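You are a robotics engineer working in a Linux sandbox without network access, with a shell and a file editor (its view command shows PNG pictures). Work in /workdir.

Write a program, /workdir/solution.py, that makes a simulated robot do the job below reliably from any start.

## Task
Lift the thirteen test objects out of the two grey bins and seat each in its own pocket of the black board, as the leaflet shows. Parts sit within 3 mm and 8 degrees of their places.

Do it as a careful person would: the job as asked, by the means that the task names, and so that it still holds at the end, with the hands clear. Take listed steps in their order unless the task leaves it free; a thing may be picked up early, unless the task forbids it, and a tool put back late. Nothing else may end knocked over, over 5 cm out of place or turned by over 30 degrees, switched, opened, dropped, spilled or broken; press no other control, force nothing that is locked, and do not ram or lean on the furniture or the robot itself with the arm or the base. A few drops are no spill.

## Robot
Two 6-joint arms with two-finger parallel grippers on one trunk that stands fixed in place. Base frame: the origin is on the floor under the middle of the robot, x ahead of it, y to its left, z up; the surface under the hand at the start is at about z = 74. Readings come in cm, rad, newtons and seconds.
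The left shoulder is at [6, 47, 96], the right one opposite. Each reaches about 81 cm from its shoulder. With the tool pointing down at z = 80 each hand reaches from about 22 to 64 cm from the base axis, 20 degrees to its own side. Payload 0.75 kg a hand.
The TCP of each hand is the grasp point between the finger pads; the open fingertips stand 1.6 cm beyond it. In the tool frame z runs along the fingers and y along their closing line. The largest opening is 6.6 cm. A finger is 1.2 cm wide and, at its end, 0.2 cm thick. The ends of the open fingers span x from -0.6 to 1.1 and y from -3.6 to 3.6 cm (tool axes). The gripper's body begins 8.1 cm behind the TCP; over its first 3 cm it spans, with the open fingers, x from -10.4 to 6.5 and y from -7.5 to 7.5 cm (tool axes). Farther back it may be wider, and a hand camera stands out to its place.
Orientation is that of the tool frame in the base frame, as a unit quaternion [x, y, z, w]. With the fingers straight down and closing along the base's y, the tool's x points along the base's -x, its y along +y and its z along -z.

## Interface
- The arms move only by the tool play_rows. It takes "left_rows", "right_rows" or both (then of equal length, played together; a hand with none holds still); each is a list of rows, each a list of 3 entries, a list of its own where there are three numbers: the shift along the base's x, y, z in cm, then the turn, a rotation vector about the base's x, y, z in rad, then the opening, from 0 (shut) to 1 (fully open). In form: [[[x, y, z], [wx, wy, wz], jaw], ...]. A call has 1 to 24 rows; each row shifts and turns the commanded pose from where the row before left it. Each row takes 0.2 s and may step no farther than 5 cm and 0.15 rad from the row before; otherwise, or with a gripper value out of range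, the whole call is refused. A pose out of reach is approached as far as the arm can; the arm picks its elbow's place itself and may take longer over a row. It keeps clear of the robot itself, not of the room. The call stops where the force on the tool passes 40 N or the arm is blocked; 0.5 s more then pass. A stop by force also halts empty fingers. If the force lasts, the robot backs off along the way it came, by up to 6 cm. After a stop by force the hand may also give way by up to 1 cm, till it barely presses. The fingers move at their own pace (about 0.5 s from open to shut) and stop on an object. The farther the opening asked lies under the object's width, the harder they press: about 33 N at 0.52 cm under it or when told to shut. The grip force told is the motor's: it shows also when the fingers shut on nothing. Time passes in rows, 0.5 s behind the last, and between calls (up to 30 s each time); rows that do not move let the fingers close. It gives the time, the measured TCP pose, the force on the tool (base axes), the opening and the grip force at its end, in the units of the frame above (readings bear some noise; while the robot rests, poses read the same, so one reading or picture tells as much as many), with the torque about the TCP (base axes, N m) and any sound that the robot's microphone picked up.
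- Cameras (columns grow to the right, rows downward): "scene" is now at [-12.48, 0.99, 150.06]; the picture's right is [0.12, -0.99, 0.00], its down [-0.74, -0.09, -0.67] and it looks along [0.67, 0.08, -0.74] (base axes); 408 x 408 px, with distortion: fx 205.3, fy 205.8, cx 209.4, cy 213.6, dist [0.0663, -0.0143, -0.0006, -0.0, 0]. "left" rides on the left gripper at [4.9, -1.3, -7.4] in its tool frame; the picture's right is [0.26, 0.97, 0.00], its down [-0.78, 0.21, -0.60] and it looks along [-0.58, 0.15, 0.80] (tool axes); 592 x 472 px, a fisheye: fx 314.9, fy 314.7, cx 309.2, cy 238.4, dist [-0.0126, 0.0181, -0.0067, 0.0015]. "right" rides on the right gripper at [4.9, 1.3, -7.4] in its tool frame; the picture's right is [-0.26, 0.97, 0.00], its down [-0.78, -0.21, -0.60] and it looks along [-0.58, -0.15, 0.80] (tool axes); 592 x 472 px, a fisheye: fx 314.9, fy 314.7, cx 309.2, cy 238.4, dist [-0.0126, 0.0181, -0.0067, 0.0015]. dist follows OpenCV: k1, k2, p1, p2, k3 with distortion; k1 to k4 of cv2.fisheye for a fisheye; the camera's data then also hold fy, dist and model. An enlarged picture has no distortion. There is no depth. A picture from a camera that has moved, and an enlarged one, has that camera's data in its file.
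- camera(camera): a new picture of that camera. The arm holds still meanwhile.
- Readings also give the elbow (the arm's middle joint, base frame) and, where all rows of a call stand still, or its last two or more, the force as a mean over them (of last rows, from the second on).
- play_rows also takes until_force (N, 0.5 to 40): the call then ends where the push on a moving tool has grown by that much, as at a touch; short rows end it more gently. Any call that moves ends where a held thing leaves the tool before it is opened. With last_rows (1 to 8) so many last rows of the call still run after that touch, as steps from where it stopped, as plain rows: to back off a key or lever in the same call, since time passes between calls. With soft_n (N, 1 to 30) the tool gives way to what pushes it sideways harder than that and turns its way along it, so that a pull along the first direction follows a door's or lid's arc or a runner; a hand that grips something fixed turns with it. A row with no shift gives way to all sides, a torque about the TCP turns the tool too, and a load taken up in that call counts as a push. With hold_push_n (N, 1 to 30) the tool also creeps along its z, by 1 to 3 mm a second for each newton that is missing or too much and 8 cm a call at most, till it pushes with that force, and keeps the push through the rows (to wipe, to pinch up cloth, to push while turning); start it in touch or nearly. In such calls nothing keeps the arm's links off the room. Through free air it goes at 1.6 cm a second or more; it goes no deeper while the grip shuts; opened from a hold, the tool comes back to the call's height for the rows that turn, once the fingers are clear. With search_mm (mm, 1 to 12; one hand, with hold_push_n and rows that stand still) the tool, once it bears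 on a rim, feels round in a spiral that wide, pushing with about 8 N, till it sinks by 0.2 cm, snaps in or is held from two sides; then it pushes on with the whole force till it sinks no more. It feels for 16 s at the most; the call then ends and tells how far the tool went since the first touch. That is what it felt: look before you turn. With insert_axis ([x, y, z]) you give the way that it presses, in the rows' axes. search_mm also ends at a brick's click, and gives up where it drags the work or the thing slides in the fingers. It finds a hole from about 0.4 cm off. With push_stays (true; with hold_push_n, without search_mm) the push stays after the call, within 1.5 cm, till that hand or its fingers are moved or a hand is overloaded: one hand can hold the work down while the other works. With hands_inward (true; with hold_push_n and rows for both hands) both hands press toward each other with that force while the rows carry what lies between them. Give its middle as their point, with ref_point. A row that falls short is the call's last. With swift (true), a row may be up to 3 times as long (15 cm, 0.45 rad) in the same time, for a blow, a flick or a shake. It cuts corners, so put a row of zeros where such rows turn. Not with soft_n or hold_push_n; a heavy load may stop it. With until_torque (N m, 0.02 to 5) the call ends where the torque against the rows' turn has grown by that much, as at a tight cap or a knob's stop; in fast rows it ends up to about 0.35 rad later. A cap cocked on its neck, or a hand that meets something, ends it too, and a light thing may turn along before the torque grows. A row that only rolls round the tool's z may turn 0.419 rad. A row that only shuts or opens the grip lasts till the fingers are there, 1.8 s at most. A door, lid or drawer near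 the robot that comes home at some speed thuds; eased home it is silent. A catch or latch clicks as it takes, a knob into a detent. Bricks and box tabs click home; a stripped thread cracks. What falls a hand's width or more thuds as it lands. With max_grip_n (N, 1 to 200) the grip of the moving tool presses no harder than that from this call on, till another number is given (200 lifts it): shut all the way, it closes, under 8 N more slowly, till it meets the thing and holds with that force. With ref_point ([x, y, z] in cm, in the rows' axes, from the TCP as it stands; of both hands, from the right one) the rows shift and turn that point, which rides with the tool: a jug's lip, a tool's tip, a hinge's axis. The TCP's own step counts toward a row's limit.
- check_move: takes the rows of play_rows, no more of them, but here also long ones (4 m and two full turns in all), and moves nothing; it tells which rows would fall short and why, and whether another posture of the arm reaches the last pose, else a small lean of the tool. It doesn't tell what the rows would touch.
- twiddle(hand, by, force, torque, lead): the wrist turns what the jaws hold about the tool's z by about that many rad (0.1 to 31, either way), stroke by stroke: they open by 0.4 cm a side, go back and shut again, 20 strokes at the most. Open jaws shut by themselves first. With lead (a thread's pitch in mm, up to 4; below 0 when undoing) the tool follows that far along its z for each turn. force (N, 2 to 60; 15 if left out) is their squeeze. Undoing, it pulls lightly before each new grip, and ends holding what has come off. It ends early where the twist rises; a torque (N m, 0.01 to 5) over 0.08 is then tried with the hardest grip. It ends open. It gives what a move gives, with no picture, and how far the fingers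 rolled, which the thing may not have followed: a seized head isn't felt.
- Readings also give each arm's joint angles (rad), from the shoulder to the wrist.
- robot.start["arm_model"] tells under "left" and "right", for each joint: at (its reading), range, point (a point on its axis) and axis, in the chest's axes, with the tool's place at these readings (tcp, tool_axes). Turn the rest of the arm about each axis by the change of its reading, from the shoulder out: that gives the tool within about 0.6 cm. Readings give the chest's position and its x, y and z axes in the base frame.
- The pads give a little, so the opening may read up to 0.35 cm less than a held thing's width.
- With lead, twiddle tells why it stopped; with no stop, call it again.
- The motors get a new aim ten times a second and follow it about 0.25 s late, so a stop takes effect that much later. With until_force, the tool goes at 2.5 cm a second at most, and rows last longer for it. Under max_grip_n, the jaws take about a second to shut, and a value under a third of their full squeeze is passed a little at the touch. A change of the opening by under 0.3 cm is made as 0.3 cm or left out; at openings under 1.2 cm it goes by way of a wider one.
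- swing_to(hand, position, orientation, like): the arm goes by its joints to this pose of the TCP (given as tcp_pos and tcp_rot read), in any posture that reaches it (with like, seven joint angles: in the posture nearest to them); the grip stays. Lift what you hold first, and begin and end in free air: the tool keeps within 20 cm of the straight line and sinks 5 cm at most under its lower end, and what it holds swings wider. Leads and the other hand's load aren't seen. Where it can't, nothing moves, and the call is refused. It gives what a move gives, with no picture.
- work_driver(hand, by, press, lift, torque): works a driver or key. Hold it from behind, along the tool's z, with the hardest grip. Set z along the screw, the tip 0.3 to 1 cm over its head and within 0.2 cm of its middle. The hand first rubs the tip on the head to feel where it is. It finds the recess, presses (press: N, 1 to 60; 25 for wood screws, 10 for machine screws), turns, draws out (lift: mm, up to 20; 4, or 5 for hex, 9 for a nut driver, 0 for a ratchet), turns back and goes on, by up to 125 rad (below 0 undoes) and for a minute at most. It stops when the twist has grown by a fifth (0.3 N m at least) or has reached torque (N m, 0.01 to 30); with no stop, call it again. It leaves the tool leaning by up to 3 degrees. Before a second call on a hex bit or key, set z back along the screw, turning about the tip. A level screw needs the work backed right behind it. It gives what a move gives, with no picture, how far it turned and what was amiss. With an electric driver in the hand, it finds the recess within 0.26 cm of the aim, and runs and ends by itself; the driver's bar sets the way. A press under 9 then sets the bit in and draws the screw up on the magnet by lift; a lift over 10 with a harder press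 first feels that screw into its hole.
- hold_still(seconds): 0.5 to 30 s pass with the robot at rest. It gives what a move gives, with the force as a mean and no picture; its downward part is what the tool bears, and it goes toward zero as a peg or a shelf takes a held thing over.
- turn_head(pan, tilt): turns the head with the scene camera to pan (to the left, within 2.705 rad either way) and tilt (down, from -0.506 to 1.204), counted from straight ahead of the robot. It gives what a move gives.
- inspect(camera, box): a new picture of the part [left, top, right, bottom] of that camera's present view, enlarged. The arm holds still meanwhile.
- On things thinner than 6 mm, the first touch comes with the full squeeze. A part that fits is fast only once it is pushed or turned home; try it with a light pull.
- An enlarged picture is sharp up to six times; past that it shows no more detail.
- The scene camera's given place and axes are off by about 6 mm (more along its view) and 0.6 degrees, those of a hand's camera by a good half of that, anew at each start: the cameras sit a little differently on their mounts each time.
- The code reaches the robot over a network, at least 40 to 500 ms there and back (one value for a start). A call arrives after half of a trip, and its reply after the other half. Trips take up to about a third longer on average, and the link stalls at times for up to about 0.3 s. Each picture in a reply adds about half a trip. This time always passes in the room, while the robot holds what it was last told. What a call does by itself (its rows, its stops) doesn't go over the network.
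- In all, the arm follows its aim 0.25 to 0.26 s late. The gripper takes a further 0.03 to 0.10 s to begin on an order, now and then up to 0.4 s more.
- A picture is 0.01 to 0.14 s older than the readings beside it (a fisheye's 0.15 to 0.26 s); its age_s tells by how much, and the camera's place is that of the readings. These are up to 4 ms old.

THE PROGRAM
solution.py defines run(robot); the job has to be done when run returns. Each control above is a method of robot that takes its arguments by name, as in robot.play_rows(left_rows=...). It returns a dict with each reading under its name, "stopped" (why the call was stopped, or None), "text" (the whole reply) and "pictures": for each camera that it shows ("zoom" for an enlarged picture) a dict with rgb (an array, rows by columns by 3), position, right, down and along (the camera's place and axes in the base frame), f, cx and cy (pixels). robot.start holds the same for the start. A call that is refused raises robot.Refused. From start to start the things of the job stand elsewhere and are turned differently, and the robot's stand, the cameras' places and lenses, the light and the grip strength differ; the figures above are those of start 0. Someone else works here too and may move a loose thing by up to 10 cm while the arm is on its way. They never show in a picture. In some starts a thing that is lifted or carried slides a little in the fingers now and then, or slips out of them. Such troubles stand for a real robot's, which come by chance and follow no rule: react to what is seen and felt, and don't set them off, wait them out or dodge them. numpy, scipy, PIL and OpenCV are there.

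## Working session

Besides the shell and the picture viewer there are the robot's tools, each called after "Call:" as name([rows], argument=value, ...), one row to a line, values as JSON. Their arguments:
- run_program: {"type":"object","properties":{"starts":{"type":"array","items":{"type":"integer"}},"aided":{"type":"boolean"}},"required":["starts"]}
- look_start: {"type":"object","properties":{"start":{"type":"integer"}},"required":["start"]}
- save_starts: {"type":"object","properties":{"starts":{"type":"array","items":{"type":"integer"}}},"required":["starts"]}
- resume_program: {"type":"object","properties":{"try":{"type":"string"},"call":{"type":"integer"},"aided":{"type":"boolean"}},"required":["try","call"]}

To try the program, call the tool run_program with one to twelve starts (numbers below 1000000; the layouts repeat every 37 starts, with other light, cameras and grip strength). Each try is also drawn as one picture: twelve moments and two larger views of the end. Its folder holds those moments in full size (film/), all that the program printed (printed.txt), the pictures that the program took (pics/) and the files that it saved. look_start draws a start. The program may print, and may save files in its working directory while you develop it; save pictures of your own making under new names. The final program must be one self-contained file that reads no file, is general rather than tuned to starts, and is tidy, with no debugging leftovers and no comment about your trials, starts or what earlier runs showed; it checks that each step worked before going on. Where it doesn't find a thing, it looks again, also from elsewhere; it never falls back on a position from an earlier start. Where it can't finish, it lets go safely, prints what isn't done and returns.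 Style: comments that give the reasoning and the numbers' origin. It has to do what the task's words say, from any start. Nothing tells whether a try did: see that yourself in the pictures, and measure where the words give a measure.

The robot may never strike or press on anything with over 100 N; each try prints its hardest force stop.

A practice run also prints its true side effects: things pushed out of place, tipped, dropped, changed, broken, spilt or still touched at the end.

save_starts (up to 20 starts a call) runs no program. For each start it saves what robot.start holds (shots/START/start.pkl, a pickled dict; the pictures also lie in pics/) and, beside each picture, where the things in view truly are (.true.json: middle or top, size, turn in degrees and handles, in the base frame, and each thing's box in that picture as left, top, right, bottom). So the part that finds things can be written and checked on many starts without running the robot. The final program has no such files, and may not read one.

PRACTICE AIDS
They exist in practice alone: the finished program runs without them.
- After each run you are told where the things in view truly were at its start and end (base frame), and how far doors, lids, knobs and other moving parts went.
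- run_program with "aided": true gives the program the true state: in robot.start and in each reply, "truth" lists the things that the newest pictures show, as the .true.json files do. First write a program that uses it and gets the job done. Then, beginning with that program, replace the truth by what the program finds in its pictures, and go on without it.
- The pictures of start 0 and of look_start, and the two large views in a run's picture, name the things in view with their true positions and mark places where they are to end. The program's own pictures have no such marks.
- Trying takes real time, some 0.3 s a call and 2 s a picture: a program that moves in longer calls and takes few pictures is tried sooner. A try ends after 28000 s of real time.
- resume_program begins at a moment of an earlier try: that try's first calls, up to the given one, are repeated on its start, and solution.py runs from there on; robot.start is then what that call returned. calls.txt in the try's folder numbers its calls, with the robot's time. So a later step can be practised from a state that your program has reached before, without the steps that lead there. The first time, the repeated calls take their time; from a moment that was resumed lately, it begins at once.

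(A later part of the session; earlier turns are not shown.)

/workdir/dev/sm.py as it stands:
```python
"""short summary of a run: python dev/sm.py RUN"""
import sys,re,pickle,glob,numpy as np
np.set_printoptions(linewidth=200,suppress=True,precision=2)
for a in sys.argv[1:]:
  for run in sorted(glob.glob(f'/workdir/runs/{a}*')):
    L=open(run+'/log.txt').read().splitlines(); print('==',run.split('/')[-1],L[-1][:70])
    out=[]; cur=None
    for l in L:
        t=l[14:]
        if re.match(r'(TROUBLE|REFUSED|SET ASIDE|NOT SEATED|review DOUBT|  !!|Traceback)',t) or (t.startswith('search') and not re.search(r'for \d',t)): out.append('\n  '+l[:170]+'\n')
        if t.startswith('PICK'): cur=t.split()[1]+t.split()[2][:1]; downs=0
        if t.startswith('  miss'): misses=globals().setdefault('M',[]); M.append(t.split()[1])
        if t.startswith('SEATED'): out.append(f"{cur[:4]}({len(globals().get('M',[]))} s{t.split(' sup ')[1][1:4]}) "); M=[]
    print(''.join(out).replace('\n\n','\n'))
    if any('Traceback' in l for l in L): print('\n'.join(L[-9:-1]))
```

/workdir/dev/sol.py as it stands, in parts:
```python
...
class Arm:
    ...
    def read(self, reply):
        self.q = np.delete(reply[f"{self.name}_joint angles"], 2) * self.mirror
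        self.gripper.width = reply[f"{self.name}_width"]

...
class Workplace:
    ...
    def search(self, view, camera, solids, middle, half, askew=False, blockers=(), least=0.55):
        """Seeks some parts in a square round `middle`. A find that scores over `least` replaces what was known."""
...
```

```bash
cd /workdir && python dev/sm.py 015; grep -n "PICK tri\| dest" runs/015_start10/log.txt | cut -c1-190 | head -30
```

```text
== 015_start10 [ 758 1847.5] END real 1219s in calls 1005s

  [  56  139.0]   !! play_rows stopped in row 19 (right hand): the held thing left the tool; the commanded pose is now the measured one {}
  [  56  139.0] TROUBLE the right arm was stopped: stopped in row 19 (right hand): the held thing left the tool; the commanded pose is now the measured one
  [  61  150.5] search 18 0.8s for oval block () False [('oval blo', [63.2, -12.1, 77.2], -0.0)] 13
  [  85  227.0] search 28 2.6s for oval block ()  [] 13
oval(4 s.90) 
  [ 124  312.4] TROUBLE no grip takes the triangle block to its pocket
smal(9 s.93) cros(2 s.94) 
  [ 264  678.6] TROUBLE no grip takes the triangle block to its pocket
  [ 365  923.5] SET ASIDE test bar
  [ 371  942.1] search 131 0.5s for test bar () False [('test bar', [40.9, -14.2, 75.5], 1.0)] 13
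test(19 s.99) wood(3 s.97) t-sh(2 s.96) wood(8 s.89) test(4 s.00) rubb(2 s.87) hexa(2 s.95) half(4 s.89) stee(4 s.99) 
  [ 754 1836.5] TROUBLE no grip takes the triangle block to its pocket
  [ 754 1836.5] TROUBLE no grip takes the triangle block to its pocket
  [ 757 1847.5] TROUBLE no grip takes the triangle block to its pocket
  [ 757 1847.5] TROUBLE no grip takes the triangle block to its pocket

== 015_start6 [ 467  950.0] END real 640s in calls 580s
oval(3 s.98) tria(2 s.99) smal(2 s.91) cros(5 s.89) test(2 s.97) wood(5 s.96) t-sh(2 s.97) wood(2 s.97) test(2 s.00) rubb(2 s.99) hexa(3 s.91) half(4 s.78) 
  [ 462  935.5] NOT SEATED steel cylinder sup 0.90 off [ 0.01 -0.06 -0.25  4.3   3.17 -0.  ] ([48.0, 5.5, 77.0], -71.0, 0)
stee(3 s.00) 
26:[  33   74.0]  dest [41.03  0.   75.5 ] tilt 0 cost 14.7 left at [40.88 -0.23 77.31] lean 4 q [-0.9   1.03  0.85 -0.07  1.21  1.17] spare 2.7
47:[  55  133.5]  dest [66.97 -6.84 76.43] tilt 0 cost 12.1 right at [66.78 -6.71 78.17] lean 57 q [ 0.65  1.22  0.75 -0.9   0.34  1.07] spare -0.1
69:[  72  195.8]  dest [41.03  0.   75.4 ] tilt 90 cost 29.4 right at [40.79  0.24 76.43] lean 45 q [ 0.69  1.06  1.04  0.96  1.08 -1.88] spare 3.3
89:[  89  237.5]  dest [ 41.03 -14.    75.5 ] tilt 0 cost 18.4 right at [ 40.71 -13.26  76.89] lean -41 q [ 0.98  1.08  0.95 -0.53  1.62 -0.77] spare 2.6
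108:[ 108  282.7]  dest [66.97 -6.84 76.43] tilt 0 cost 6.6 right at [66.23 -7.03 78.01] lean 56 q [ 0.65  1.2   0.78 -0.88  0.34  1.08] spare 0.3
129:[ 124  312.4] PICK triangle block cost 1000.0 w 3.9 right at [ 52.74 -29.5   77.71] lean 0 q [0.36 0.78 1.35 0.03 1.04 0.54] spare 9.3
130:[ 124  312.4] PICK triangle block cost 1000.0 w 3.9 right at [ 52.74 -29.5   77.71] lean 0 q [0.36 0.78 1.35 0.03 1.04 0.54] spare 9.3
131:[ 124  312.4] PICK triangle block cost 1000.0 w 3.9 right at [ 52.74 -29.5   77.71] lean 0 q [0.36 0.78 1.35 0.03 1.04 0.54] spare 9.3
146:[ 138  350.5]  dest [67.05  7.16 78.13] tilt 0 cost 2.1 left at [66.61  7.4  78.36] lean 41 q [-0.58  1.16  0.73  0.1   0.52 -0.17] spare 0.9
176:[ 161  398.5]  dest [67.05  7.16 78.13] tilt 0 cost 2.6 left at [66.58  7.66 78.28] lean 49 q [-0.49  1.13  0.87 -0.73  0.41  0.91] spare 1.6
204:[ 186  458.1]  dest [41.03  0.   75.6 ] tilt 0 cost 5.9 right at [40.98 -0.05 77.14] lean 15 q [ 0.89  0.95  1.05  0.15  0.95 -0.45] spare 4.7
224:[ 207  511.8]  dest [67.09 14.16 76.53] tilt 0 cost 1.1 left at [66.63 14.16 78.08] lean 40 q [-0.59  1.09  0.87  0.62  0.66 -1.05] spare 2.1
239:[ 219  534.3] PICK triangle block cost 1000.0 w 3.9 right at [ 52.79 -29.36  77.69] lean 0 q [0.37 0.78 1.34 0.03 1.05 0.55] spare 9.1
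240:[ 219  534.3] PICK triangle block cost 54.8 w 3.9 right at [ 52.61 -29.33  77.73] lean 10 q [ 0.4   0.7   1.52 -0.11  0.81  0.68] spare 12.2
241:[ 219  534.3] PICK triangle block cost 54.8 w 3.9 right at [ 52.61 -29.33  77.73] lean 10 q [ 0.4   0.7   1.52 -0.11  0.81  0.68] spare 12.2
253:[ 232  575.8]  dest [41.03  0.   75.6 ] tilt 0 cost 54.8 right at [40.43  0.33 77.45] lean 10 q [ 0.91  1.    0.93  0.11  1.09 -0.41] spare 3.4
254:[ 232  575.8]  dest [67.01  0.16 76.53] tilt 0 cost 1000.0 right at [67.68 -0.   78.38] lean 10 q [ 0.68  1.22  0.46 -0.11  1.6   2.29] spare -20.7
255:[ 232  575.8]  dest [41.03  0.   75.6 ] tilt 0 cost 54.8 right at [40.43  0.33 77.45] lean 10 q [ 0.91  1.    0.93  0.11  1.09 -0.41] spare 3.4
256:[ 232  575.8]  dest [41.03  0.   75.6 ] tilt 0 cost 54.8 right at [40.43  0.33 77.45] lean 10 q [ 0.91  1.    0.93  0.11  1.09 -0.41] spare 3.4
264:[ 240  601.9] PICK triangle block cost 1000.0 w 3.9 left at [41.51  0.44 77.34] lean 15 q [-0.93  0.85  1.24  0.06  0.78 -0.24] spare 7.4
265:[ 240  601.9] PICK triangle block cost 50.8 w 3.9 left at [40.56  0.75 77.94] lean 40 q [-0.72  0.84  1.4  -0.94  0.78  1.71] spare 9.2
266:[ 240  601.9] PICK triangle block cost 50.8 w 3.9 left at [40.56  0.75 77.94] lean 40 q [-0.72  0.84  1.4  -0.94  0.78  1.71] spare 9.2
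278:[ 253  643.5]  dest [66.75  0.37 76.97] tilt 12 cost 40.0 left at [65.47  0.42 79.14] lean 52 q [-0.68  1.22  0.67  0.31  0.35 -0.46] spare -0.3
279:[ 253  643.5]  dest [66.75  0.37 76.97] tilt 12 cost 40.0 left at [65.47  0.42 79.14] lean 52 q [-0.68  1.22  0.67  0.31  0.35 -0.46] spare -0.3
280:[ 253  643.5]  dest [66.75  0.37 76.97] tilt 12 cost 40.0 left at [65.47  0.42 79.14] lean 52 q [-0.68  1.22  0.67  0.31  0.35 -0.46] spare -0.3
281:[ 253  643.5]  dest [66.75  0.37 76.97] tilt 12 cost 40.0 left at [65.47  0.42 79.14] lean 52 q [-0.68  1.22  0.67  0.31  0.35 -0.46] spare -0.3
284:[ 256  651.1]  dest [ 41.03 -14.    75.6 ] tilt 0 cost 55.6 left at [ 40.14 -14.03  77.96] lean 39 q [-1.12  1.08  0.89  0.42  0.53 -0.69] spare 2.4
285:[ 256  651.1]  dest [67.01  0.16 76.53] tilt 0 cost 1000.0 left at [67.66 -0.45 78.89] lean 39 q [-0.77  1.22  0.55  0.5   1.83 -2.38] spare -25.4
286:[ 256  651.1]  dest [41.03  0.   75.6 ] tilt 0 cost 55.3 left at [40.56  0.76 77.96] lean 39 q [-0.72  0.84  1.39 -0.92  0.78  1.68] spare 9.1
287:[ 256  651.1]  dest [41.03  0.   75.6 ] tilt 0 cost 55.3 left at [40.56  0.76 77.96] lean 39 q [-0.72  0.84  1.39 -0.92  0.78  1.68] spare 9.1
```

```bash
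cd /workdir && sed -n '140,200p' runs/015_start10/log.txt | cut -c14-215 | grep -v "^ *move" | cut -c1-190
```

```text
   look 45 l jump [-0.04 -0.01 -0.05  0.07  0.26  0.14]  | hex99 hal79 sma100 | 0.2s
   jaw l 0.00 -> 2.55 grip 32.9
   look 46 l jump [-0.    0.04  0.07  0.02 -0.13  0.03] cargo sup 0.99 d [-0.03  0.02  0.07  0.12  1.41 -0.1 ] est-true [ 0.27 -1.16 -0.06] tilt 0 | bin70 hex90 hal80 | 0.2s
  dest [67.05  7.16 78.13] tilt 0 cost 2.1 left at [66.61  7.4  78.36] lean 41 q [-0.58  1.16  0.73  0.1   0.52 -0.17] spare 0.9
   look 47 l jump [ 0.04  0.   -0.1   0.37  0.05  0.3 ] cargo sup 0.90 d [ 0.01 -0.    0.    0.02  0.66 -0.02] est-true [ 0.1  -1.36 -0.03] tilt 1 | boa89 bin69 cub71 ova88 | 0.2s
   look 48 l jump [-0.05 -0.13  0.01 -0.01 -0.02 -0.1 ] cargo sup 0.89 d [ 0.    0.    0.    0.02  0.04 -0.02] est-true [ 0.15 -1.38 -0.05] tilt 1 | boa88 bin65 cub78 ova88 | 0.2s
   look 49 l jump [ 0.04  0.06  0.06 -0.   -0.01  0.06] cargo sup 0.93 d [-0.07  0.02  0.07  0.4   2.58 -0.39] est-true [ 0.23 -1.45 -0.02] tilt 2 | boa84 bin80 ova91 | 0.2s
   miss 0.15 up 1.01 [0.18 0.09 0.95 0.98 2.49 0.  ]
   look 50 l jump [-0.01  0.02 -0.05  0.09  0.04  0.06] cargo sup 0.97 d [-0.01  0.01  0.03  0.16  0.86 -0.16] est-true [ 0.2  -1.43 -0.04] tilt 4 | boa81 bin75 ova95 | 0.2s
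   miss 0.09 up 1.05 [ 0.05 -0.09  1.03  0.04  1.04  0.  ]
   look 51 l jump [ 0.01  0.03  0.01 -0.01 -0.02  0.07] cargo sup 0.96 d [-0.01  0.01 -0.    0.07  1.38 -0.07] est-true [ 0.22 -1.4   0.01] tilt 4 | boa78 bin74 ova93 | 0.2s
   miss 0.19 up 0.70 [ 0.17 -0.16  0.68  0.19  0.9   0.  ]
   look 52 l jump [-0.02 -0.09 -0.05  0.   -0.01 -0.07] cargo sup 0.92 d [ 0.05 -0.03 -0.06 -0.42 -2.32  0.42] est-true [ 0.1  -1.43  0.01] tilt 5 | boa84 bin80 ova94 | 0.2s
   look 53 l jump [-0.01  0.01 -0.02  0.06  0.06  0.07] cargo sup 0.94 d [ 0.   -0.   -0.02 -0.05  0.13  0.05] est-true [ 0.13 -1.36  0.05] tilt 3 | boa84 bin78 ova96 | 0.2s
   miss 0.03 up 1.22 [-0.02 -0.02  1.22 -0.11 -0.09  0.  ]
   look 54 l jump [ 0.06 -0.01  0.19 -0.13 -0.14 -0.01] cargo sup 0.86 d [-0.07  0.02  0.06  0.28  2.06 -0.29] est-true [ 0.21 -1.42  0.02] tilt 2 | boa80 bin73 ova93 | 0.4s
   miss 0.07 up 0.64 [ 0.16 -0.08  0.59  0.6   1.99  0.  ]
   look 55 l jump [-0.01  0.02 -0.1   0.06  0.06  0.1 ] cargo sup 0.89 d [ 0.08 -0.03 -0.08 -0.41 -1.42  0.42] est-true [ 0.11 -1.33 -0.01] tilt 3 | boa85 bin80 ova93 | 0.2s
   look 56 l jump [-0.01  0.   -0.1   0.13  0.03 -0.01] cargo sup 0.92 d [-0.01  0.   -0.01  0.02  0.41 -0.02] est-true [ 0.09 -1.41  0.06] tilt 2 | boa84 bin78 ova94 | 0.2s
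   miss 0.12 up 1.04 [-0.06 -0.07  1.03  0.11  0.56  0.  ]
   look 57 l jump [ 0.02  0.01  0.16 -0.09 -0.1  -0.01] cargo sup 0.94 d [-0.1   0.03  0.1   0.49  3.17 -0.56] est-true [ 0.22 -1.45  0.04] tilt 2 | boa77 bin73 ova92 | 0.2s
   miss 0.08 up 0.68 [ 0.17 -0.12  0.61  0.75  2.79  0.  ]
  dest [67.05  7.16 78.13] tilt 0 cost 2.6 left at [66.58  7.66 78.28] lean 49 q [-0.49  1.13  0.87 -0.73  0.41  0.91] spare 1.6
   look 58 l jump [-0.06 -0.07 -0.04 -0.12  0.01 -0.14] cargo sup 0.93 d [ 0.09 -0.03 -0.08 -0.43 -2.3   0.45] est-true [ 0.12 -1.43  0.02] tilt 4 | boa67 bin61 spo87 rub19 ova81 | 0.2s
   look 59 l jump [ 0.03  0.01  0.02 -0.08 -0.07  0.02] cargo sup 0.97 d [ 0.01  0.   -0.01  0.03 -0.02 -0.03] est-true [ 0.12 -1.35  0.04] tilt 3 | boa68 bin48 spo87 rub36 ova79 | 0.2s
   look 60 l jump [-0.05 -0.04  0.01  0.11 -0.17 -0.01] cargo sup 0.96 d [-0.04  0.01  0.05  0.11  1.4  -0.12] est-true [ 0.17 -1.46  0.03] tilt 2 | boa73 bin37 spo71 rub82 ova83 | 0.2s
   miss 0.05 up 1.24 [ 0.02 -0.03  1.2   1.25  0.95 -0.  ]
   look 61 l jump [-0.02 -0.02 -0.07 -0.02  0.01  0.  ] cargo sup 0.66 d [-0.06  0.02  0.05  0.42  1.56 -0.49] est-true [ 0.18 -1.47 -0.04] tilt 4 | boa72 bin36 spo49 ova75 | 0.7s
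   miss 0.13 up -0.02 [ 0.03  0.06 -0.07  0.88  1.68  0.  ]
   jaw l 3.65 -> 3.64 grip 0.0
   look 62 l jump [-0.    0.08  0.   -0.07 -0.02  0.05]  | boa73 bin37 tri73 cub80 spo85 cro46 rub59 ova92 sma91 | 0.2s
 SEATED small skittle sup 0.93 off [ 0.03  0.04  0.02 -0.08 -0.4   0.  ] ([67.1, 8.5, 77.8], 171.0, 0)
 PICK cross block cost 5.9 w 4.4 right at [ 61.81 -23.34  77.72] lean 15 q [ 0.36  1.03  0.86  0.18  1.06 -0.61] spare 2.7
   look 63 r jump [-0.08 -0.09 -0.07  0.02 -0.08 -0.25]  | bin33 cub94 bar95 spo100 cro84 rub57 ova99 | 0.2s
   look 64 r jump [-0.03  0.02  0.1   0.06 -0.18  0.02]  | bin28 cub97 bar95 spo93 cro88 ova91 | 0.2s
   look 65 r jump [-0.02 -0.02 -0.04 -0.01  0.24 -0.05]  | bin33 cub99 bar98 spo89 cro92 ova91 | 0.2s
```

```bash
cd /workdir && sed -n '264,400p' runs/015_start10/log.txt | cut -c14-215 | grep -v "^ *move" | cut -c1-170 | awk 'NR>0' | head -90
```

```text
 PICK triangle block cost 1000.0 w 3.9 left at [41.51  0.44 77.34] lean 15 q [-0.93  0.85  1.24  0.06  0.78 -0.24] spare 7.4
 PICK triangle block cost 50.8 w 3.9 left at [40.56  0.75 77.94] lean 40 q [-0.72  0.84  1.4  -0.94  0.78  1.71] spare 9.2
 PICK triangle block cost 50.8 w 3.9 left at [40.56  0.75 77.94] lean 40 q [-0.72  0.84  1.4  -0.94  0.78  1.71] spare 9.2
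   look 84 l jump [-0.05 -0.    0.01 -0.2  -0.11 -0.12]  | boa89 bin32 cub80 spo77 tri98 | 0.2s
   look 85 l jump [ 0.04  0.06  0.04  0.16 -0.19  0.04]  | boa83 bin70 cub30 tri98 | 0.2s
   look 86 l jump [-0.02  0.03 -0.08  0.14  0.04 -0.02]  | boa79 bin75 tri98 | 0.1s
   jaw l 0.00 -> 3.77 grip 32.8
   look 87 l jump [-0.03 -0.06 -0.   -0.21  0.14  0.05] cargo sup 0.94 d [ 0.01  0.02  0.04 -0.28  0.    0.09] est-true [-1.11 -1.45 -0.04] tilt 0 | boa86 bin78 | 0.1s
  dest [66.75  0.37 76.97] tilt 12 cost 40.0 left at [65.47  0.42 79.14] lean 52 q [-0.68  1.22  0.67  0.31  0.35 -0.46] spare -0.3
  dest [66.75  0.37 76.97] tilt 12 cost 40.0 left at [65.47  0.42 79.14] lean 52 q [-0.68  1.22  0.67  0.31  0.35 -0.46] spare -0.3
  dest [66.75  0.37 76.97] tilt 12 cost 40.0 left at [65.47  0.42 79.14] lean 52 q [-0.68  1.22  0.67  0.31  0.35 -0.46] spare -0.3
  dest [66.75  0.37 76.97] tilt 12 cost 40.0 left at [65.47  0.42 79.14] lean 52 q [-0.68  1.22  0.67  0.31  0.35 -0.46] spare -0.3
   look 88 l jump [ 0.05 -0.02  0.09  0.11 -0.06  0.28] cargo sup 0.93 d [ 0.02 -0.01  0.    0.07 -0.69  0.26] est-true [ 0.06 -2.45  0.16] tilt 12 | boa93 bin70 cub82 sp
  dest [ 41.03 -14.    75.6 ] tilt 0 cost 55.6 left at [ 40.14 -14.03  77.96] lean 39 q [-1.12  1.08  0.89  0.42  0.53 -0.69] spare 2.4
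  dest [67.01  0.16 76.53] tilt 0 cost 1000.0 left at [67.66 -0.45 78.89] lean 39 q [-0.77  1.22  0.55  0.5   1.83 -2.38] spare -25.4
  dest [41.03  0.   75.6 ] tilt 0 cost 55.3 left at [40.56  0.76 77.96] lean 39 q [-0.72  0.84  1.39 -0.92  0.78  1.68] spare 9.1
  dest [41.03  0.   75.6 ] tilt 0 cost 55.3 left at [40.56  0.76 77.96] lean 39 q [-0.72  0.84  1.39 -0.92  0.78  1.68] spare 9.1
   look 89 l jump [-0.05 -0.06 -0.03 -0.22 -0.05 -0.02] cargo sup 0.93 d [ 0.01  0.01 -0.01 -0.13  0.81 -0.27] est-true [-1.15 -1.5  -0.05] tilt 1 | boa90 bin72 | 0.1s
   look 90 l jump [ 0.07  0.01  0.07 -0.08 -0.02  0.1 ] cargo sup 0.93 d [ 0.01 -0.   -0.02 -0.18  0.04 -0.16] est-true [-1.16 -1.56  0.05] tilt 0 | boa88 | 0.1s
   jaw l 4.87 -> 4.86 grip 0.0
 PICK triangle block cost 1000.0 w 3.9 left at [41.51  0.44 77.34] lean 15 q [-0.93  0.85  1.24  0.06  0.78 -0.24] spare 7.4
 PICK triangle block cost 1000.0 w 3.9 left at [41.51  0.44 77.34] lean 15 q [-0.93  0.85  1.24  0.06  0.78 -0.24] spare 7.4
 PICK triangle block cost 1000.0 w 3.9 left at [41.51  0.44 77.34] lean 15 q [-0.93  0.85  1.24  0.06  0.78 -0.24] spare 7.4
 TROUBLE no grip takes the triangle block to its pocket
 PICK test bar cost 4.6 w 4.8 right at [ 51.57 -21.53  77.69] lean 30 q [ 0.36  1.15  0.68  0.43  1.66 -2.24] spare 0.9
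   look 91 r jump [-0.   -0.19 -0.06 -0.12 -0.18  0.41]  | boa78 bin50 hal52 bar96 cro70 tri60 | 0.2s
   look 92 r jump [ 0.08 -0.01 -0.01  0.04 -0.1  -0.02]  | boa81 bin54 bar98 tri72 | 0.2s
   look 93 r jump [ 0.02 -0.02 -0.01 -0.01 -0.02 -0.07]  | boa82 bin49 bar98 tri73 | 0.2s
   jaw r 0.00 -> 4.68 grip 33.1
   look 94 r jump [-0.04  0.05  0.01  0.03 -0.04  0.12] cargo sup 0.95 d [-0.07 -0.04 -0.01 -0.31  0.34 -0.5 ] est-true [-0.04 -1.32 -0.1 ] tilt 0 | boa77 bin52 ste72 tri
  dest [ 59.95 -10.3   76.43] tilt 0 cost 1.1 right at [ 59.65 -10.26  78.18] lean 30 q [ 0.7   1.11  0.75 -0.4   0.94  0.94] spare 1.5
   look 95 r jump [ 0.06 -0.06 -0.06  0.16 -0.29  0.05] cargo sup 0.92 d [ 0.02  0.01 -0.01  0.03 -1.34 -0.02] est-true [ 0.05 -1.32 -0.06] tilt 0 | boa84 bin52 spo72 | 0
   look 96 r jump [-0.02  0.07  0.01  0.04 -0.1   0.09] cargo sup 0.86 d [-0.01 -0.    0.02  0.38 -0.24  0.31] est-true [ 0.05 -1.25 -0.09] tilt 1 | boa86 bin53 spo67 | 0
   look 97 r jump [ 0.06 -0.03  0.04  0.18 -0.09  0.07] cargo sup 0.79 d [ 0.02 -0.   -0.03  0.07  0.05  0.14] est-true [-0.   -1.26 -0.04] tilt 1 | boa86 bin60 spo64 ova
   miss 0.30 up 1.67 [ 0.14  0.24  1.63  0.79 -0.45  0.02]
   look 98 r jump [-0.02 -0.03 -0.01 -0.04  0.07 -0.03] cargo sup 0.87 d [-0.01  0.01  0.01  0.21 -0.09  0.06] est-true [ 0.02 -1.29 -0.11] tilt 2 | boa86 bin63 spo62 ova
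   miss 0.22 up 1.09 [ 0.06 -0.2   1.06 -0.67 -0.06  0.  ]
   look 99 r jump [ 0.03 -0.04  0.02 -0.07 -0.06 -0.  ] cargo sup 0.87 d [ 0.   -0.   -0.    0.2   0.07  0.18] est-true [ 0.06 -1.29 -0.13] tilt 2 | boa87 bin60 spo55 ova
   miss 0.12 up 1.14 [ 0.01 -0.1   1.14  0.04 -0.01 -0.81]
   look 100 r jump [-0.04  0.08 -0.01  0.12 -0.01  0.11] cargo sup 0.92 d [-0.16  0.01  0.14 -0.52 43.09 -0.68] est-true [ 0.24 -1.29 -0.11] tilt 2 | boa81 bin53 spo60 ov
   miss 1.05 up 1.11 [ 0.29 -0.09 -0.04  0.57 43.09  0.92]
  dest [ 59.95 -10.3   76.43] tilt 0 cost 1000.0 right at [ 61.5  -10.32  77.44] lean 72 q [ 0.46  1.22  0.8   0.61  2.27 -2.55] spare -27.0
  dest [ 59.95 -10.3   76.43] tilt 0 cost 1000.0 right at [ 61.5  -10.32  77.44] lean 72 q [ 0.46  1.22  0.8   0.61  2.27 -2.55] spare -27.0
  dest [ 59.95 -10.3   76.43] tilt 0 cost 1000.0 right at [ 61.5  -10.32  77.44] lean 72 q [ 0.46  1.22  0.8   0.61  2.27 -2.55] spare -27.0
  dest [ 41.03 -14.    75.05] tilt 90 cost 12.9 right at [ 40.51 -13.13  76.6 ] lean -18 q [ 0.89  0.84  1.3  -0.3   1.17 -1.01] spare 8.2
   look 101 r jump [-0.04 -0.02 -0.09 -0.46 -0.23 -0.08] cargo sup 0.97 d [  0.16  -0.01  -0.14  -0.02 -41.21   0.5 ] est-true [-0.08 -1.19 -0.08] tilt 48 | boa95 tri82 |
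  dest [ 59.95 -10.3   76.43] tilt 0 cost 1.0 right at [ 59.67 -10.28  78.17] lean 31 q [ 0.69  1.1   0.77 -0.4   0.92  0.94] spare 1.6
   look 102 r jump [ 0.04 -0.05 -0.02  0.27 -0.24  0.13] cargo sup 0.93 d [ 0.    0.01  0.01  0.04 -1.67 -0.13] est-true [ 0.08 -1.33 -0.12] tilt 1 | boa83 bin50 spo65 | 
   look 103 r jump [-0.02  0.03 -0.02 -0.04 -0.08  0.08] cargo sup 0.86 d [-0.   -0.01  0.01 -0.07 -0.24  0.14] est-true [ 0.1  -1.26 -0.12] tilt 1 | boa87 bin51 spo66 ov
   look 104 r jump [ 0.06 -0.07  0.01  0.01 -0.04 -0.08] cargo sup 0.86 d [ 0.    0.01 -0.01  0.28 -0.08  0.23] est-true [ 0.04 -1.32 -0.07] tilt 2 | boa85 bin63 spo56 ov
   miss 0.18 up 1.11 [-0.12 -0.12  1.1  -0.07  0.22 -0.3 ]
   look 105 r jump [-0.07  0.08 -0.1   0.02  0.06  0.2 ] cargo sup 0.86 d [ 0.01 -0.01 -0.01  0.08  0.06 -0.  ] est-true [ 0.03 -1.32 -0.11] tilt 2 | boa87 bin52 spo63 ov
   miss 0.12 up 1.18 [ 0.07  0.07  1.16  0.26 -0.2   0.24]
   look 106 r jump [ 0.02 -0.09  0.07  0.   -0.06 -0.16] cargo sup 0.91 d [-0.    0.    0.    0.21 -0.02  0.09] est-true [ 0.08 -1.26 -0.08] tilt 1 | boa83 bin58 spo58 ov
   miss 0.31 up 0.73 [ 0.22  0.14  0.69  0.52 -0.83 -0.52]
   look 107 r jump [ 0.06 -0.03  0.05  0.01 -0.04 -0.04] cargo sup 0.97 d [-0.01  0.    0.03 -0.09  0.23 -0.1 ] est-true [ 0.01 -1.26 -0.15] tilt 2 | boa85 bin55 spo66 | 
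   look 108 r jump [ 0.    0.04 -0.01  0.05 -0.08  0.03] cargo sup 0.96 d [ 0.01  0.01 -0.03 -0.02 -0.21  0.05] est-true [ 0.07 -1.25 -0.11] tilt 2 | boa85 bin56 spo55 ov
   miss 0.18 up 0.86 [-0.09 -0.16  0.86  0.1  -0.02 -0.13]
   look 109 r jump [ 0.   -0.02 -0.   -0.05  0.    0.01] cargo sup 0.88 d [ 0.   -0.01  0.    0.13  0.01  0.08] est-true [ 0.02 -1.33 -0.1 ] tilt 2 | boa87 bin57 spo59 ov
   miss 0.06 up 1.07 [-0.04 -0.04  1.07 -0.16 -0.07 -0.18]
   look 110 r jump [-0.03  0.07  0.01  0.06 -0.07  0.14] cargo sup 0.91 d [-0.38  0.01  0.04 -0.73 25.17 -0.41] est-true [ 0.39 -1.3   0.07] tilt 2 | boa85 bin52 spo55 ov
   miss 0.33 up 0.77 [ 0.44 -0.01  0.14  0.99 25.25  0.95]
  dest [ 41.03 -14.    75.5 ] tilt 0 cost 8.2 right at [ 40.19 -13.15  76.71] lean 54 q [ 1.09  0.99  1.26 -0.87  1.41  2.32] spare 5.6
   look 111 r jump [-0.05 -0.08 -0.09 -0.11  0.11  0.16] cargo sup 0.92 d [  0.55  -0.02   0.13   0.   -22.86   0.1 ] est-true [-0.01 -1.28 -0.01] tilt 23 | boa86 bin45 o
   look 112 r jump [-0.01  0.07  0.07  0.16  0.13  0.29] cargo sup 0.96 d [ 0.02  0.01 -0.03 -0.66 -0.37 -0.17] est-true [-0.04 -1.08 -0.03] tilt 1 | bin56 spo75 rub58 | 
   jaw r 5.78 -> 5.77 grip 0.1
 PICK test bar cost 2.0 w 4.8 right at [ 41.2  -14.17  77.32] lean 30 q [ 0.55  0.83  1.35  0.59  1.18 -2.06] spare 8.8
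   look 113 r jump [-0.    0.03 -0.02 -0.12  0.15  0.  ]  | boa89 tri90 bar99 | 0.2s
   look 114 r jump [-0.05 -0.09 -0.03  0.03  0.15 -0.11]  | boa89 tri86 bar99 | 0.2s
   look 115 r jump [ 0.07 -0.    0.05  0.09 -0.12  0.14]  | boa84 tri87 bar99 | 0.2s
   jaw r 0.00 -> 4.68 grip 33.1
   look 116 r jump [-0.    0.01  0.01 -0.    0.05 -0.06] cargo sup 0.98 d [-0.06 -0.03  0.05 -0.11  0.07  0.36] est-true [-0.11 -1.17 -0.02] tilt 0 | boa84 | 0.2s
  dest [ 59.95 -10.3   76.43] tilt 0 cost 1.3 right at [ 59.76 -10.26  78.17] lean 30 q [ 0.69  1.12  0.73 -0.39  0.95  0.91] spare 1.3
   look 117 r jump [ 0.07 -0.05 -0.03  0.24 -0.14  0.18] cargo sup 0.93 d [ 0.02  0.01  0.    0.42 -1.01  0.03] est-true [ 0.13 -1.29 -0.08] tilt 0 | boa84 bin46 spo71 | 
   look 118 r jump [-0.04  0.08  0.04  0.09 -0.17  0.13] cargo sup 0.83 d [-0.   -0.   -0.01 -0.1  -0.31  0.13] est-true [ 0.11 -1.36 -0.15] tilt 1 | boa86 bin56 spo67 | 
   look 119 r jump [ 0.03 -0.03 -0.02 -0.12 -0.11 -0.08] cargo sup 0.84 d [ 0.01 -0.   -0.01  0.32 -0.08  0.16] est-true [ 0.06 -1.25 -0.12] tilt 2 | boa86 bin61 spo62 ov
   miss 0.14 up 1.17 [-0.1  -0.05  1.15 -0.34 -0.07 -0.57]
   look 120 r jump [-0.   -0.03  0.    0.05  0.04 -0.  ] cargo sup 0.97 d [-0.01 -0.    0.    0.43 -0.09  0.31] est-true [ 0.06 -1.31 -0.15] tilt 2 | boa82 bin53 spo57 ov
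   miss 0.25 up 0.75 [-0.19 -0.11  0.72 -0.45  0.37 -0.38]
   look 121 r jump [ 0.02 -0.    0.05 -0.07 -0.07 -0.02] cargo sup 0.82 d [ 0.    0.   -0.   -0.06  0.06 -0.1 ] est-true [ 0.09 -1.27 -0.09] tilt 2 | boa84 bin58 spo60 ov
   miss 0.11 up 0.99 [-0.06 -0.07  0.98 -0.17  0.19 -0.05]
   look 122 r jump [-0.05  0.01 -0.11  0.03  0.03  0.1 ] cargo sup 0.86 d [  0.1    0.01   0.96  -0.31 -47.71  -1.05] est-true [ 0.43 -1.27 -0.96] tilt 2 | boa78 bin50 sp
   miss 1.97 up 0.51 [  0.48  -0.07  -0.79   0.62 -47.98   0.38]
  dest [ 59.87 -10.36  76.59] tilt 4 cost 6.9 right at [ 58.14 -10.44  78.62] lean -22 q [ 0.68  1.1   0.72 -0.23  1.04 -2.32] spare 1.5
```

```bash
cd /workdir && cat > dev/ins.py <<'EOF'
"""last descents of a run: the miss before, the move and the miss after"""
import sys,re,glob,numpy as np
for a in sys.argv[1:]:
  for run in sorted(glob.glob(f'/workdir/runs/{a}*')):
    L=[l[14:] for l in open(run+'/log.txt').read().splitlines()]; print(run[-12:])
    name=''; last=None; mv=None; k=0
    num=lambda s:np.array([float(x) for x in re.findall(r'-?\d+\.?\d*',s)])
    for l in L:
        if l.startswith('PICK'): name=l.split()[1][:4]+l.split()[2][:3]
        if l.startswith(' dest'): lean=re.search(r'lean (-?\d+)',l)[1]; q=num(l.split(' q ')[1].split(']')[0]); side=l.split(' at ')[0].split()[-1][0]
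        if l.startswith('  move'): mv=l
        if l.startswith('  look') and 'cargo' in l: d=num(l.split(' d ')[1].split(']')[0])
        if l.startswith('  miss'):
            m=num(l); by=num(mv.split('by')[1].split(']')[0]); err=num(mv.split('err')[1].split(']')[0]); dq=num(mv.split('dq')[1].split(']')[0])
            if by[2]<-0.8 and last is not None and last[1]<1.45 and last[1]>0.8:
                r=np.array([np.cos(q[0]),np.sin(q[0])]); t=np.array([-r[1],r[0]])
                print(f"{name:8s}{side} L{lean:>3s} before {last[0]:.2f} z{last[1]:.2f} | err r{err[:2]@r:+.2f} t{err[:2]@t:+.2f} z{err[2]:+.2f} dq {dq.astype(int)} | swing {d[4]:+.1f} | after {m[0]:.2f} r{m[2:4]@r:+.2f} t{m[2:4]@t:+.2f} up {m[1]:.2f}", 'STUCK'*int(m[1]>0.47))
            last=m
EOF
python dev/ins.py 015
```

```text
/015_start10
ovalblo r L 56 before 0.10 z1.23 | err r+0.04 t-0.07 z+0.02 dq [ -2  -1   4 -14  -9  19] | swing +3.3 | after 2.79 r+2.72 t-0.89 up 0.12 
smalski l L 41 before 0.09 z1.05 | err r+0.23 t-0.08 z+0.66 dq [  0  -6  -7 -15   4  14] | swing +1.4 | after 0.19 r+0.23 t-0.04 up 0.70 STUCK
smalski l L 41 before 0.03 z1.22 | err r+0.03 t-0.03 z+0.39 dq [ 0 -6 -4 -9 12 10] | swing +2.1 | after 0.07 r+0.18 t+0.02 up 0.64 STUCK
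smalski l L 41 before 0.12 z1.04 | err r+0.05 t-0.06 z+0.44 dq [ -2  -8   3   9   1 -10] | swing +3.2 | after 0.08 r+0.21 t-0.01 up 0.68 STUCK
smalski l L 49 before 0.05 z1.24 | err r-0.07 t+0.10 z-0.01 dq [  0  -3   6   9  -2 -12] | swing +1.6 | after 0.13 r-0.00 t+0.07 up -0.02 
crosblo l L 40 before 0.11 z1.16 | err r+0.08 t-0.12 z+0.12 dq [-1 -2  0 -3 -4  5] | swing +0.2 | after 0.10 r+0.03 t-0.08 up 0.10 
testbar r L 30 before 0.12 z1.14 | err r-0.03 t-0.21 z+0.03 dq [-4 -1  2  1 -1  6] | swing +43.1 | after 1.05 r+0.16 t-0.26 up 1.11 STUCK
testbar r L 31 before 0.12 z1.18 | err r+0.27 t+0.05 z+0.61 dq [ 1 -9  2 -4 -8  9] | swing -0.0 | after 0.31 r+0.26 t-0.03 up 0.73 STUCK
testbar r L 31 before 0.06 z1.07 | err r+0.04 t-0.15 z-0.02 dq [-5 -1  1  9 -5 -1] | swing +25.2 | after 0.33 r+0.33 t-0.29 up 0.77 STUCK
testbar r L 30 before 0.11 z0.99 | err r+0.04 t-0.17 z+0.21 dq [-2 -5  5 -4 -4  8] | swing -47.7 | after 1.97 r+0.33 t-0.36 up 0.51 STUCK
testbar r L 31 before 0.11 z1.23 | err r-0.03 t-0.12 z-0.07 dq [-1 -2  6 -3 -5  5] | swing +43.3 | after 0.97 r+0.23 t-0.30 up 1.02 STUCK
testbar r L 30 before 0.08 z1.29 | err r+0.04 t-0.07 z+0.09 dq [-2  2 -8  4  6 -4] | swing -44.8 | after 2.01 r+0.47 t-0.44 up 0.10 
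woodbal l L 45 before 0.05 z1.18 | err r-0.12 t+0.07 z-0.17 dq [ 1  1 -1  6  9 -5] | swing -0.0 | after 0.13 r-0.11 t+0.08 up -0.16 
t-shblo l L 45 before 0.08 z1.15 | err r+0.07 t-0.03 z+0.05 dq [ 0 -1  2  4 -6 -5] | swing +0.0 | after 0.09 r+0.05 t-0.05 up 0.10 
woodspo l L 33 before 0.06 z1.34 | err r+0.13 t+0.08 z+0.66 dq [  1 -11   2   6   1   1] | swing +1.1 | after 0.03 r+0.05 t-0.01 up 0.69 STUCK
woodspo l L 33 before 0.09 z1.16 | err r+0.10 t-0.08 z+0.60 dq [  0 -11   0 -12   1  23] | swing +1.4 | after 0.05 r+0.04 t-0.04 up 0.69 STUCK
woodspo l L 33 before 0.07 z1.00 | err r-0.09 t-0.13 z-0.03 dq [ -1  -2   4 -11  -2  16] | swing -2.5 | after 0.16 r+0.05 t-0.01 up 0.07 
testcub l L 11 before 0.07 z1.09 | err r+0.12 t-0.03 z+0.15 dq [-1 -4  4  1 -7  1] | swing -0.1 | after 0.20 r+0.18 t+0.05 up 0.14 
rubbsla r L 26 before 0.07 z1.14 | err r-0.06 t+0.05 z-0.06 dq [ 0  5 -8  0  9  2] | swing -1.3 | after 0.26 r+0.15 t+0.17 up -0.11 
hexablo l L 26 before 0.09 z1.17 | err r-0.13 t-0.07 z-0.00 dq [ 0 -3  4 -4  3  2] | swing -1.4 | after 0.16 r-0.16 t-0.08 up -0.02 
halfblo l L 16 before 0.06 z0.97 | err r-0.02 t+0.07 z+0.15 dq [  1   3 -13   3  16  -7] | swing -0.7 | after 0.06 r+0.04 t-0.03 up 0.17 
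steecyl l L 13 before 0.05 z0.99 | err r-0.01 t+0.01 z-0.05 dq [ 0  2 -2  1  2  2] | swing -1.7 | after 0.35 r+0.10 t+0.25 up -0.12 
s/015_start6
ovalblo r L 24 before 0.11 z1.20 | err r-0.04 t-0.12 z+0.01 dq [-2 -3  6  1 -5 -2] | swing +0.2 | after 0.08 r-0.05 t-0.08 up -0.03 
triablo r L 29 before 0.06 z1.02 | err r+0.06 t+0.08 z+0.04 dq [ 0 -2  4  4 -8  2] | swing +0.2 | after 0.13 r+0.01 t+0.12 up 0.06 
smalski l L 55 before 0.07 z1.17 | err r+0.03 t+0.00 z-0.11 dq [ -2   6 -10   2   9   1] | swing -0.0 | after 0.03 r+0.04 t-0.04 up 0.02 
crosblo l L 45 before 0.15 z0.86 | err r+0.02 t+0.01 z+0.04 dq [-1  3 -7  1  6  1] | swing +0.0 | after 0.03 r-0.01 t+0.01 up 0.01 
testbar r L -0 before 0.04 z1.14 | err r-0.10 t+0.01 z-0.03 dq [ 0  2 -3  1  7  0] | swing -0.7 | after 0.08 r-0.02 t+0.05 up 0.02 
woodbal l L 25 before 0.03 z1.29 | err r-0.12 t-0.03 z-0.03 dq [-1 -2  2  0  5 -4] | swing +0.0 | after 0.06 r-0.06 t+0.02 up 0.06 
woodbal r L 10 before 0.02 z1.24 | err r-0.06 t-0.00 z-0.03 dq [-1  1 -2  3  5  1] | swing -0.0 | after 0.02 r-0.01 t+0.02 up 0.06 
t-shblo r L 30 before 0.10 z1.04 | err r-0.04 t+0.01 z-0.18 dq [ 0  0  6 -1 -7  5] | swing +0.2 | after 0.04 r-0.02 t+0.02 up -0.11 
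woodspo r L 35 before 0.13 z1.20 | err r-0.01 t-0.18 z+0.04 dq [-3 -3  5  4 -4  2] | swing +0.4 | after 0.09 r-0.01 t-0.09 up -0.07 
rubbsla r L  0 before 0.05 z1.27 | err r+0.07 t-0.10 z-0.09 dq [-3  2 -2  2 -3  3] | swing +1.1 | after 0.14 r+0.04 t-0.09 up 0.01 
hexablo l L 40 before 0.10 z1.11 | err r-0.04 t-0.02 z+0.05 dq [ 0 -1 -2 -5  6  8] | swing -0.1 | after 0.06 r-0.04 t-0.03 up 0.03 
halfblo l L 26 before 0.11 z1.17 | err r+0.06 t+0.03 z+0.74 dq [  2 -11  -1  -4   9  -2] | swing -0.3 | after 0.15 r+0.13 t-0.02 up 0.78 STUCK
halfblo l L 26 before 0.13 z1.02 | err r+0.00 t+0.16 z+0.05 dq [ 2 -3  4  1 -2 -6] | swing +0.1 | after 0.16 r-0.11 t+0.10 up 0.02 
steecyl l L  8 before 0.12 z1.23 | err r+0.02 t-0.05 z+0.00 dq [ 0  3 -7 -2  7 -2] | swing -0.7 | after 0.18 r+0.13 t-0.09 up -0.03 
```

```bash
cd /workdir/runs/015_start10 && python - <<'EOF'
import cv2,numpy as np
ims=[cv2.imread(f'look{n:03d}.jpg')[::-1,::-1][60:460,150:750] for n in (99,100,110,122)]
cv2.imwrite('/workdir/dev/a.png',np.vstack([np.hstack(ims[:2]),np.hstack(ims[2:])]))
EOF
sed -n '104,127p' log.txt | cut -c14-200
```

```text
   move r by [-0.01 -0.09 -1.04] err [-0.01 -0.01 -0.05 -0.21 -0.2  -0.01] dq [ 1  3 -2 -3  3  3] F [0.0, 1.9, 2.5] w 6.03
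   jaw r 0.00 -> 4.39 grip 33.1
   move r by [-0.01  0.    1.52] err [-0.03 -0.   -0.11  0.3  -0.18 -0.19] dq [ 0  0  2  2 -4  8] F [8.5, 14.8, -8.8] w 4.39
   look 35 r jump [ 0.04  0.01  0.05 -0.11 -0.02  0.05] cargo sup 0.96 d [-0.04 -0.07  0.09  0.18  1.23  0.17] est-true [-0.12 -1.32 -0.06] tilt 180 | bin34 | 0.2s
  dest [66.97 -6.84 76.43] tilt 0 cost 6.6 right at [66.23 -7.03 78.01] lean 56 q [ 0.65  1.2   0.78 -0.88  0.34  1.08] spare 0.3
   move r by [26.27  6.66  1.56] err [ 0.06  0.    0.19  0.11  0.01 -0.07] dq [-1 -1 -4 10  3 -8] F [-8.9, -7.7, 6.4] w 4.39
   look 36 r jump [ 0.02  0.05  0.02  0.14 -0.3   0.37] cargo sup 0.84 d [-0.   -0.    0.07 -0.58  0.37 -0.2 ] est-true [ 0.24 -1.26 -0.12] tilt 179 | boa89 bin36 | 0.2s
   move r by [-0.15 -0.08 -0.66] err [ 0.07 -0.14 -0.02 -0.04  0.06  0.27] dq [ -4  -2   4   9  -7 -13] F [-2.5, -2.7, 3.6] w 4.39
   look 37 r jump [-0.03  0.06 -0.05  0.18  0.15 -0.04] cargo sup 0.87 d [ 0.03  0.03 -0.15  0.39  0.94  0.38] est-true [ 0.07 -1.33 -0.01] tilt 179 | boa76 bin44 | 0.1s
   move r by [ 0.13  0.06 -0.67] err [-0.14  0.06 -0.12 -0.18  0.33 -0.01] dq [  2   0   0  13   5 -12] F [-6.2, -4.7, 5.5] w 4.39
   look 38 r jump [-0.02  0.02  0.02 -0.09  0.14  0.11] cargo sup 0.87 d [-0.01 -0.   -0.01 -0.04 -0.26  0.2 ] est-true [ 0.11 -1.37  0.01] tilt 178 | boa88 bin38 | 0.2s
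   miss 0.19 up 1.09 [-0.17  0.07  1.08  0.02  0.24  0.02]
   move r by [ 0.17 -0.07  0.04] err [ 0.07  0.03  0.06  0.18 -0.01  0.03] dq [-1  2 -5  8 -1 -7] F [-11.9, -9.7, 7.3] w 4.39
   look 39 r jump [ 0.   -0.03 -0.   -0.07  0.01  0.  ] cargo sup 0.82 d [-0.02 -0.01  0.07  0.75 -0.67 -0.53] est-true [ 0.12 -1.33 -0.01] tilt 178 | boa86 bin41 | 0.2s
   miss 0.18 up 1.19 [ 0.14  0.01  1.16 -0.45 -0.94 -0.31]
   move r by [-0.13 -0.01 -0.1 ] err [ 0.05  0.03  0.07  0.04 -0.35 -0.06] dq [  1   1   0 -20  -1  19] F [15.3, 14.2, -12.6] w 4.39
   look 40 r jump [ 0.03 -0.01  0.05  0.16 -0.   -0.02] cargo sup 0.83 d [-0.    0.01 -0.01  0.22 -0.43 -0.07] est-true [ 0.14 -1.31 -0.06] tilt 178 | boa85 bin44 | 0.2s
   miss 0.10 up 1.23 [ 0.07  0.03  1.21  0.2  -0.8  -0.21]
   move r by [-0.05 -0.02 -1.2 ] err [ 0.07 -0.03  0.02  0.45 -0.18 -0.03] dq [ -2  -1   4 -14  -9  19] F [-12.5, -11.3, 8.2] w 4.39
   look 41 r jump [ 0.    0.02  0.02 -0.06 -0.11  0.02] cargo sup 0.60 d [-1.53 -0.04  2.33 -0.71  3.32  1.36] est-true [ 2.78 -0.39 -0.04] tilt 179 | boa84 | 0.5s
   miss 2.79 up 0.12 [ 2.7   0.94  0.03  0.68  3.38 -0.11]
   jaw r 5.49 -> 5.51 grip 0.1
   move r by [-0.04  0.03  2.86] err [ 0.02  0.07  0.25  0.32 -0.35  0.09] dq [  0  -5   5 -14  -7  15] F [12.5, 10.0, -11.6] w 5.51
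   look 42 r jump [-0.01 -0.04 -0.11  0.03  0.04  0.01]  | boa91 bin34 ova89 | 0.2s
```

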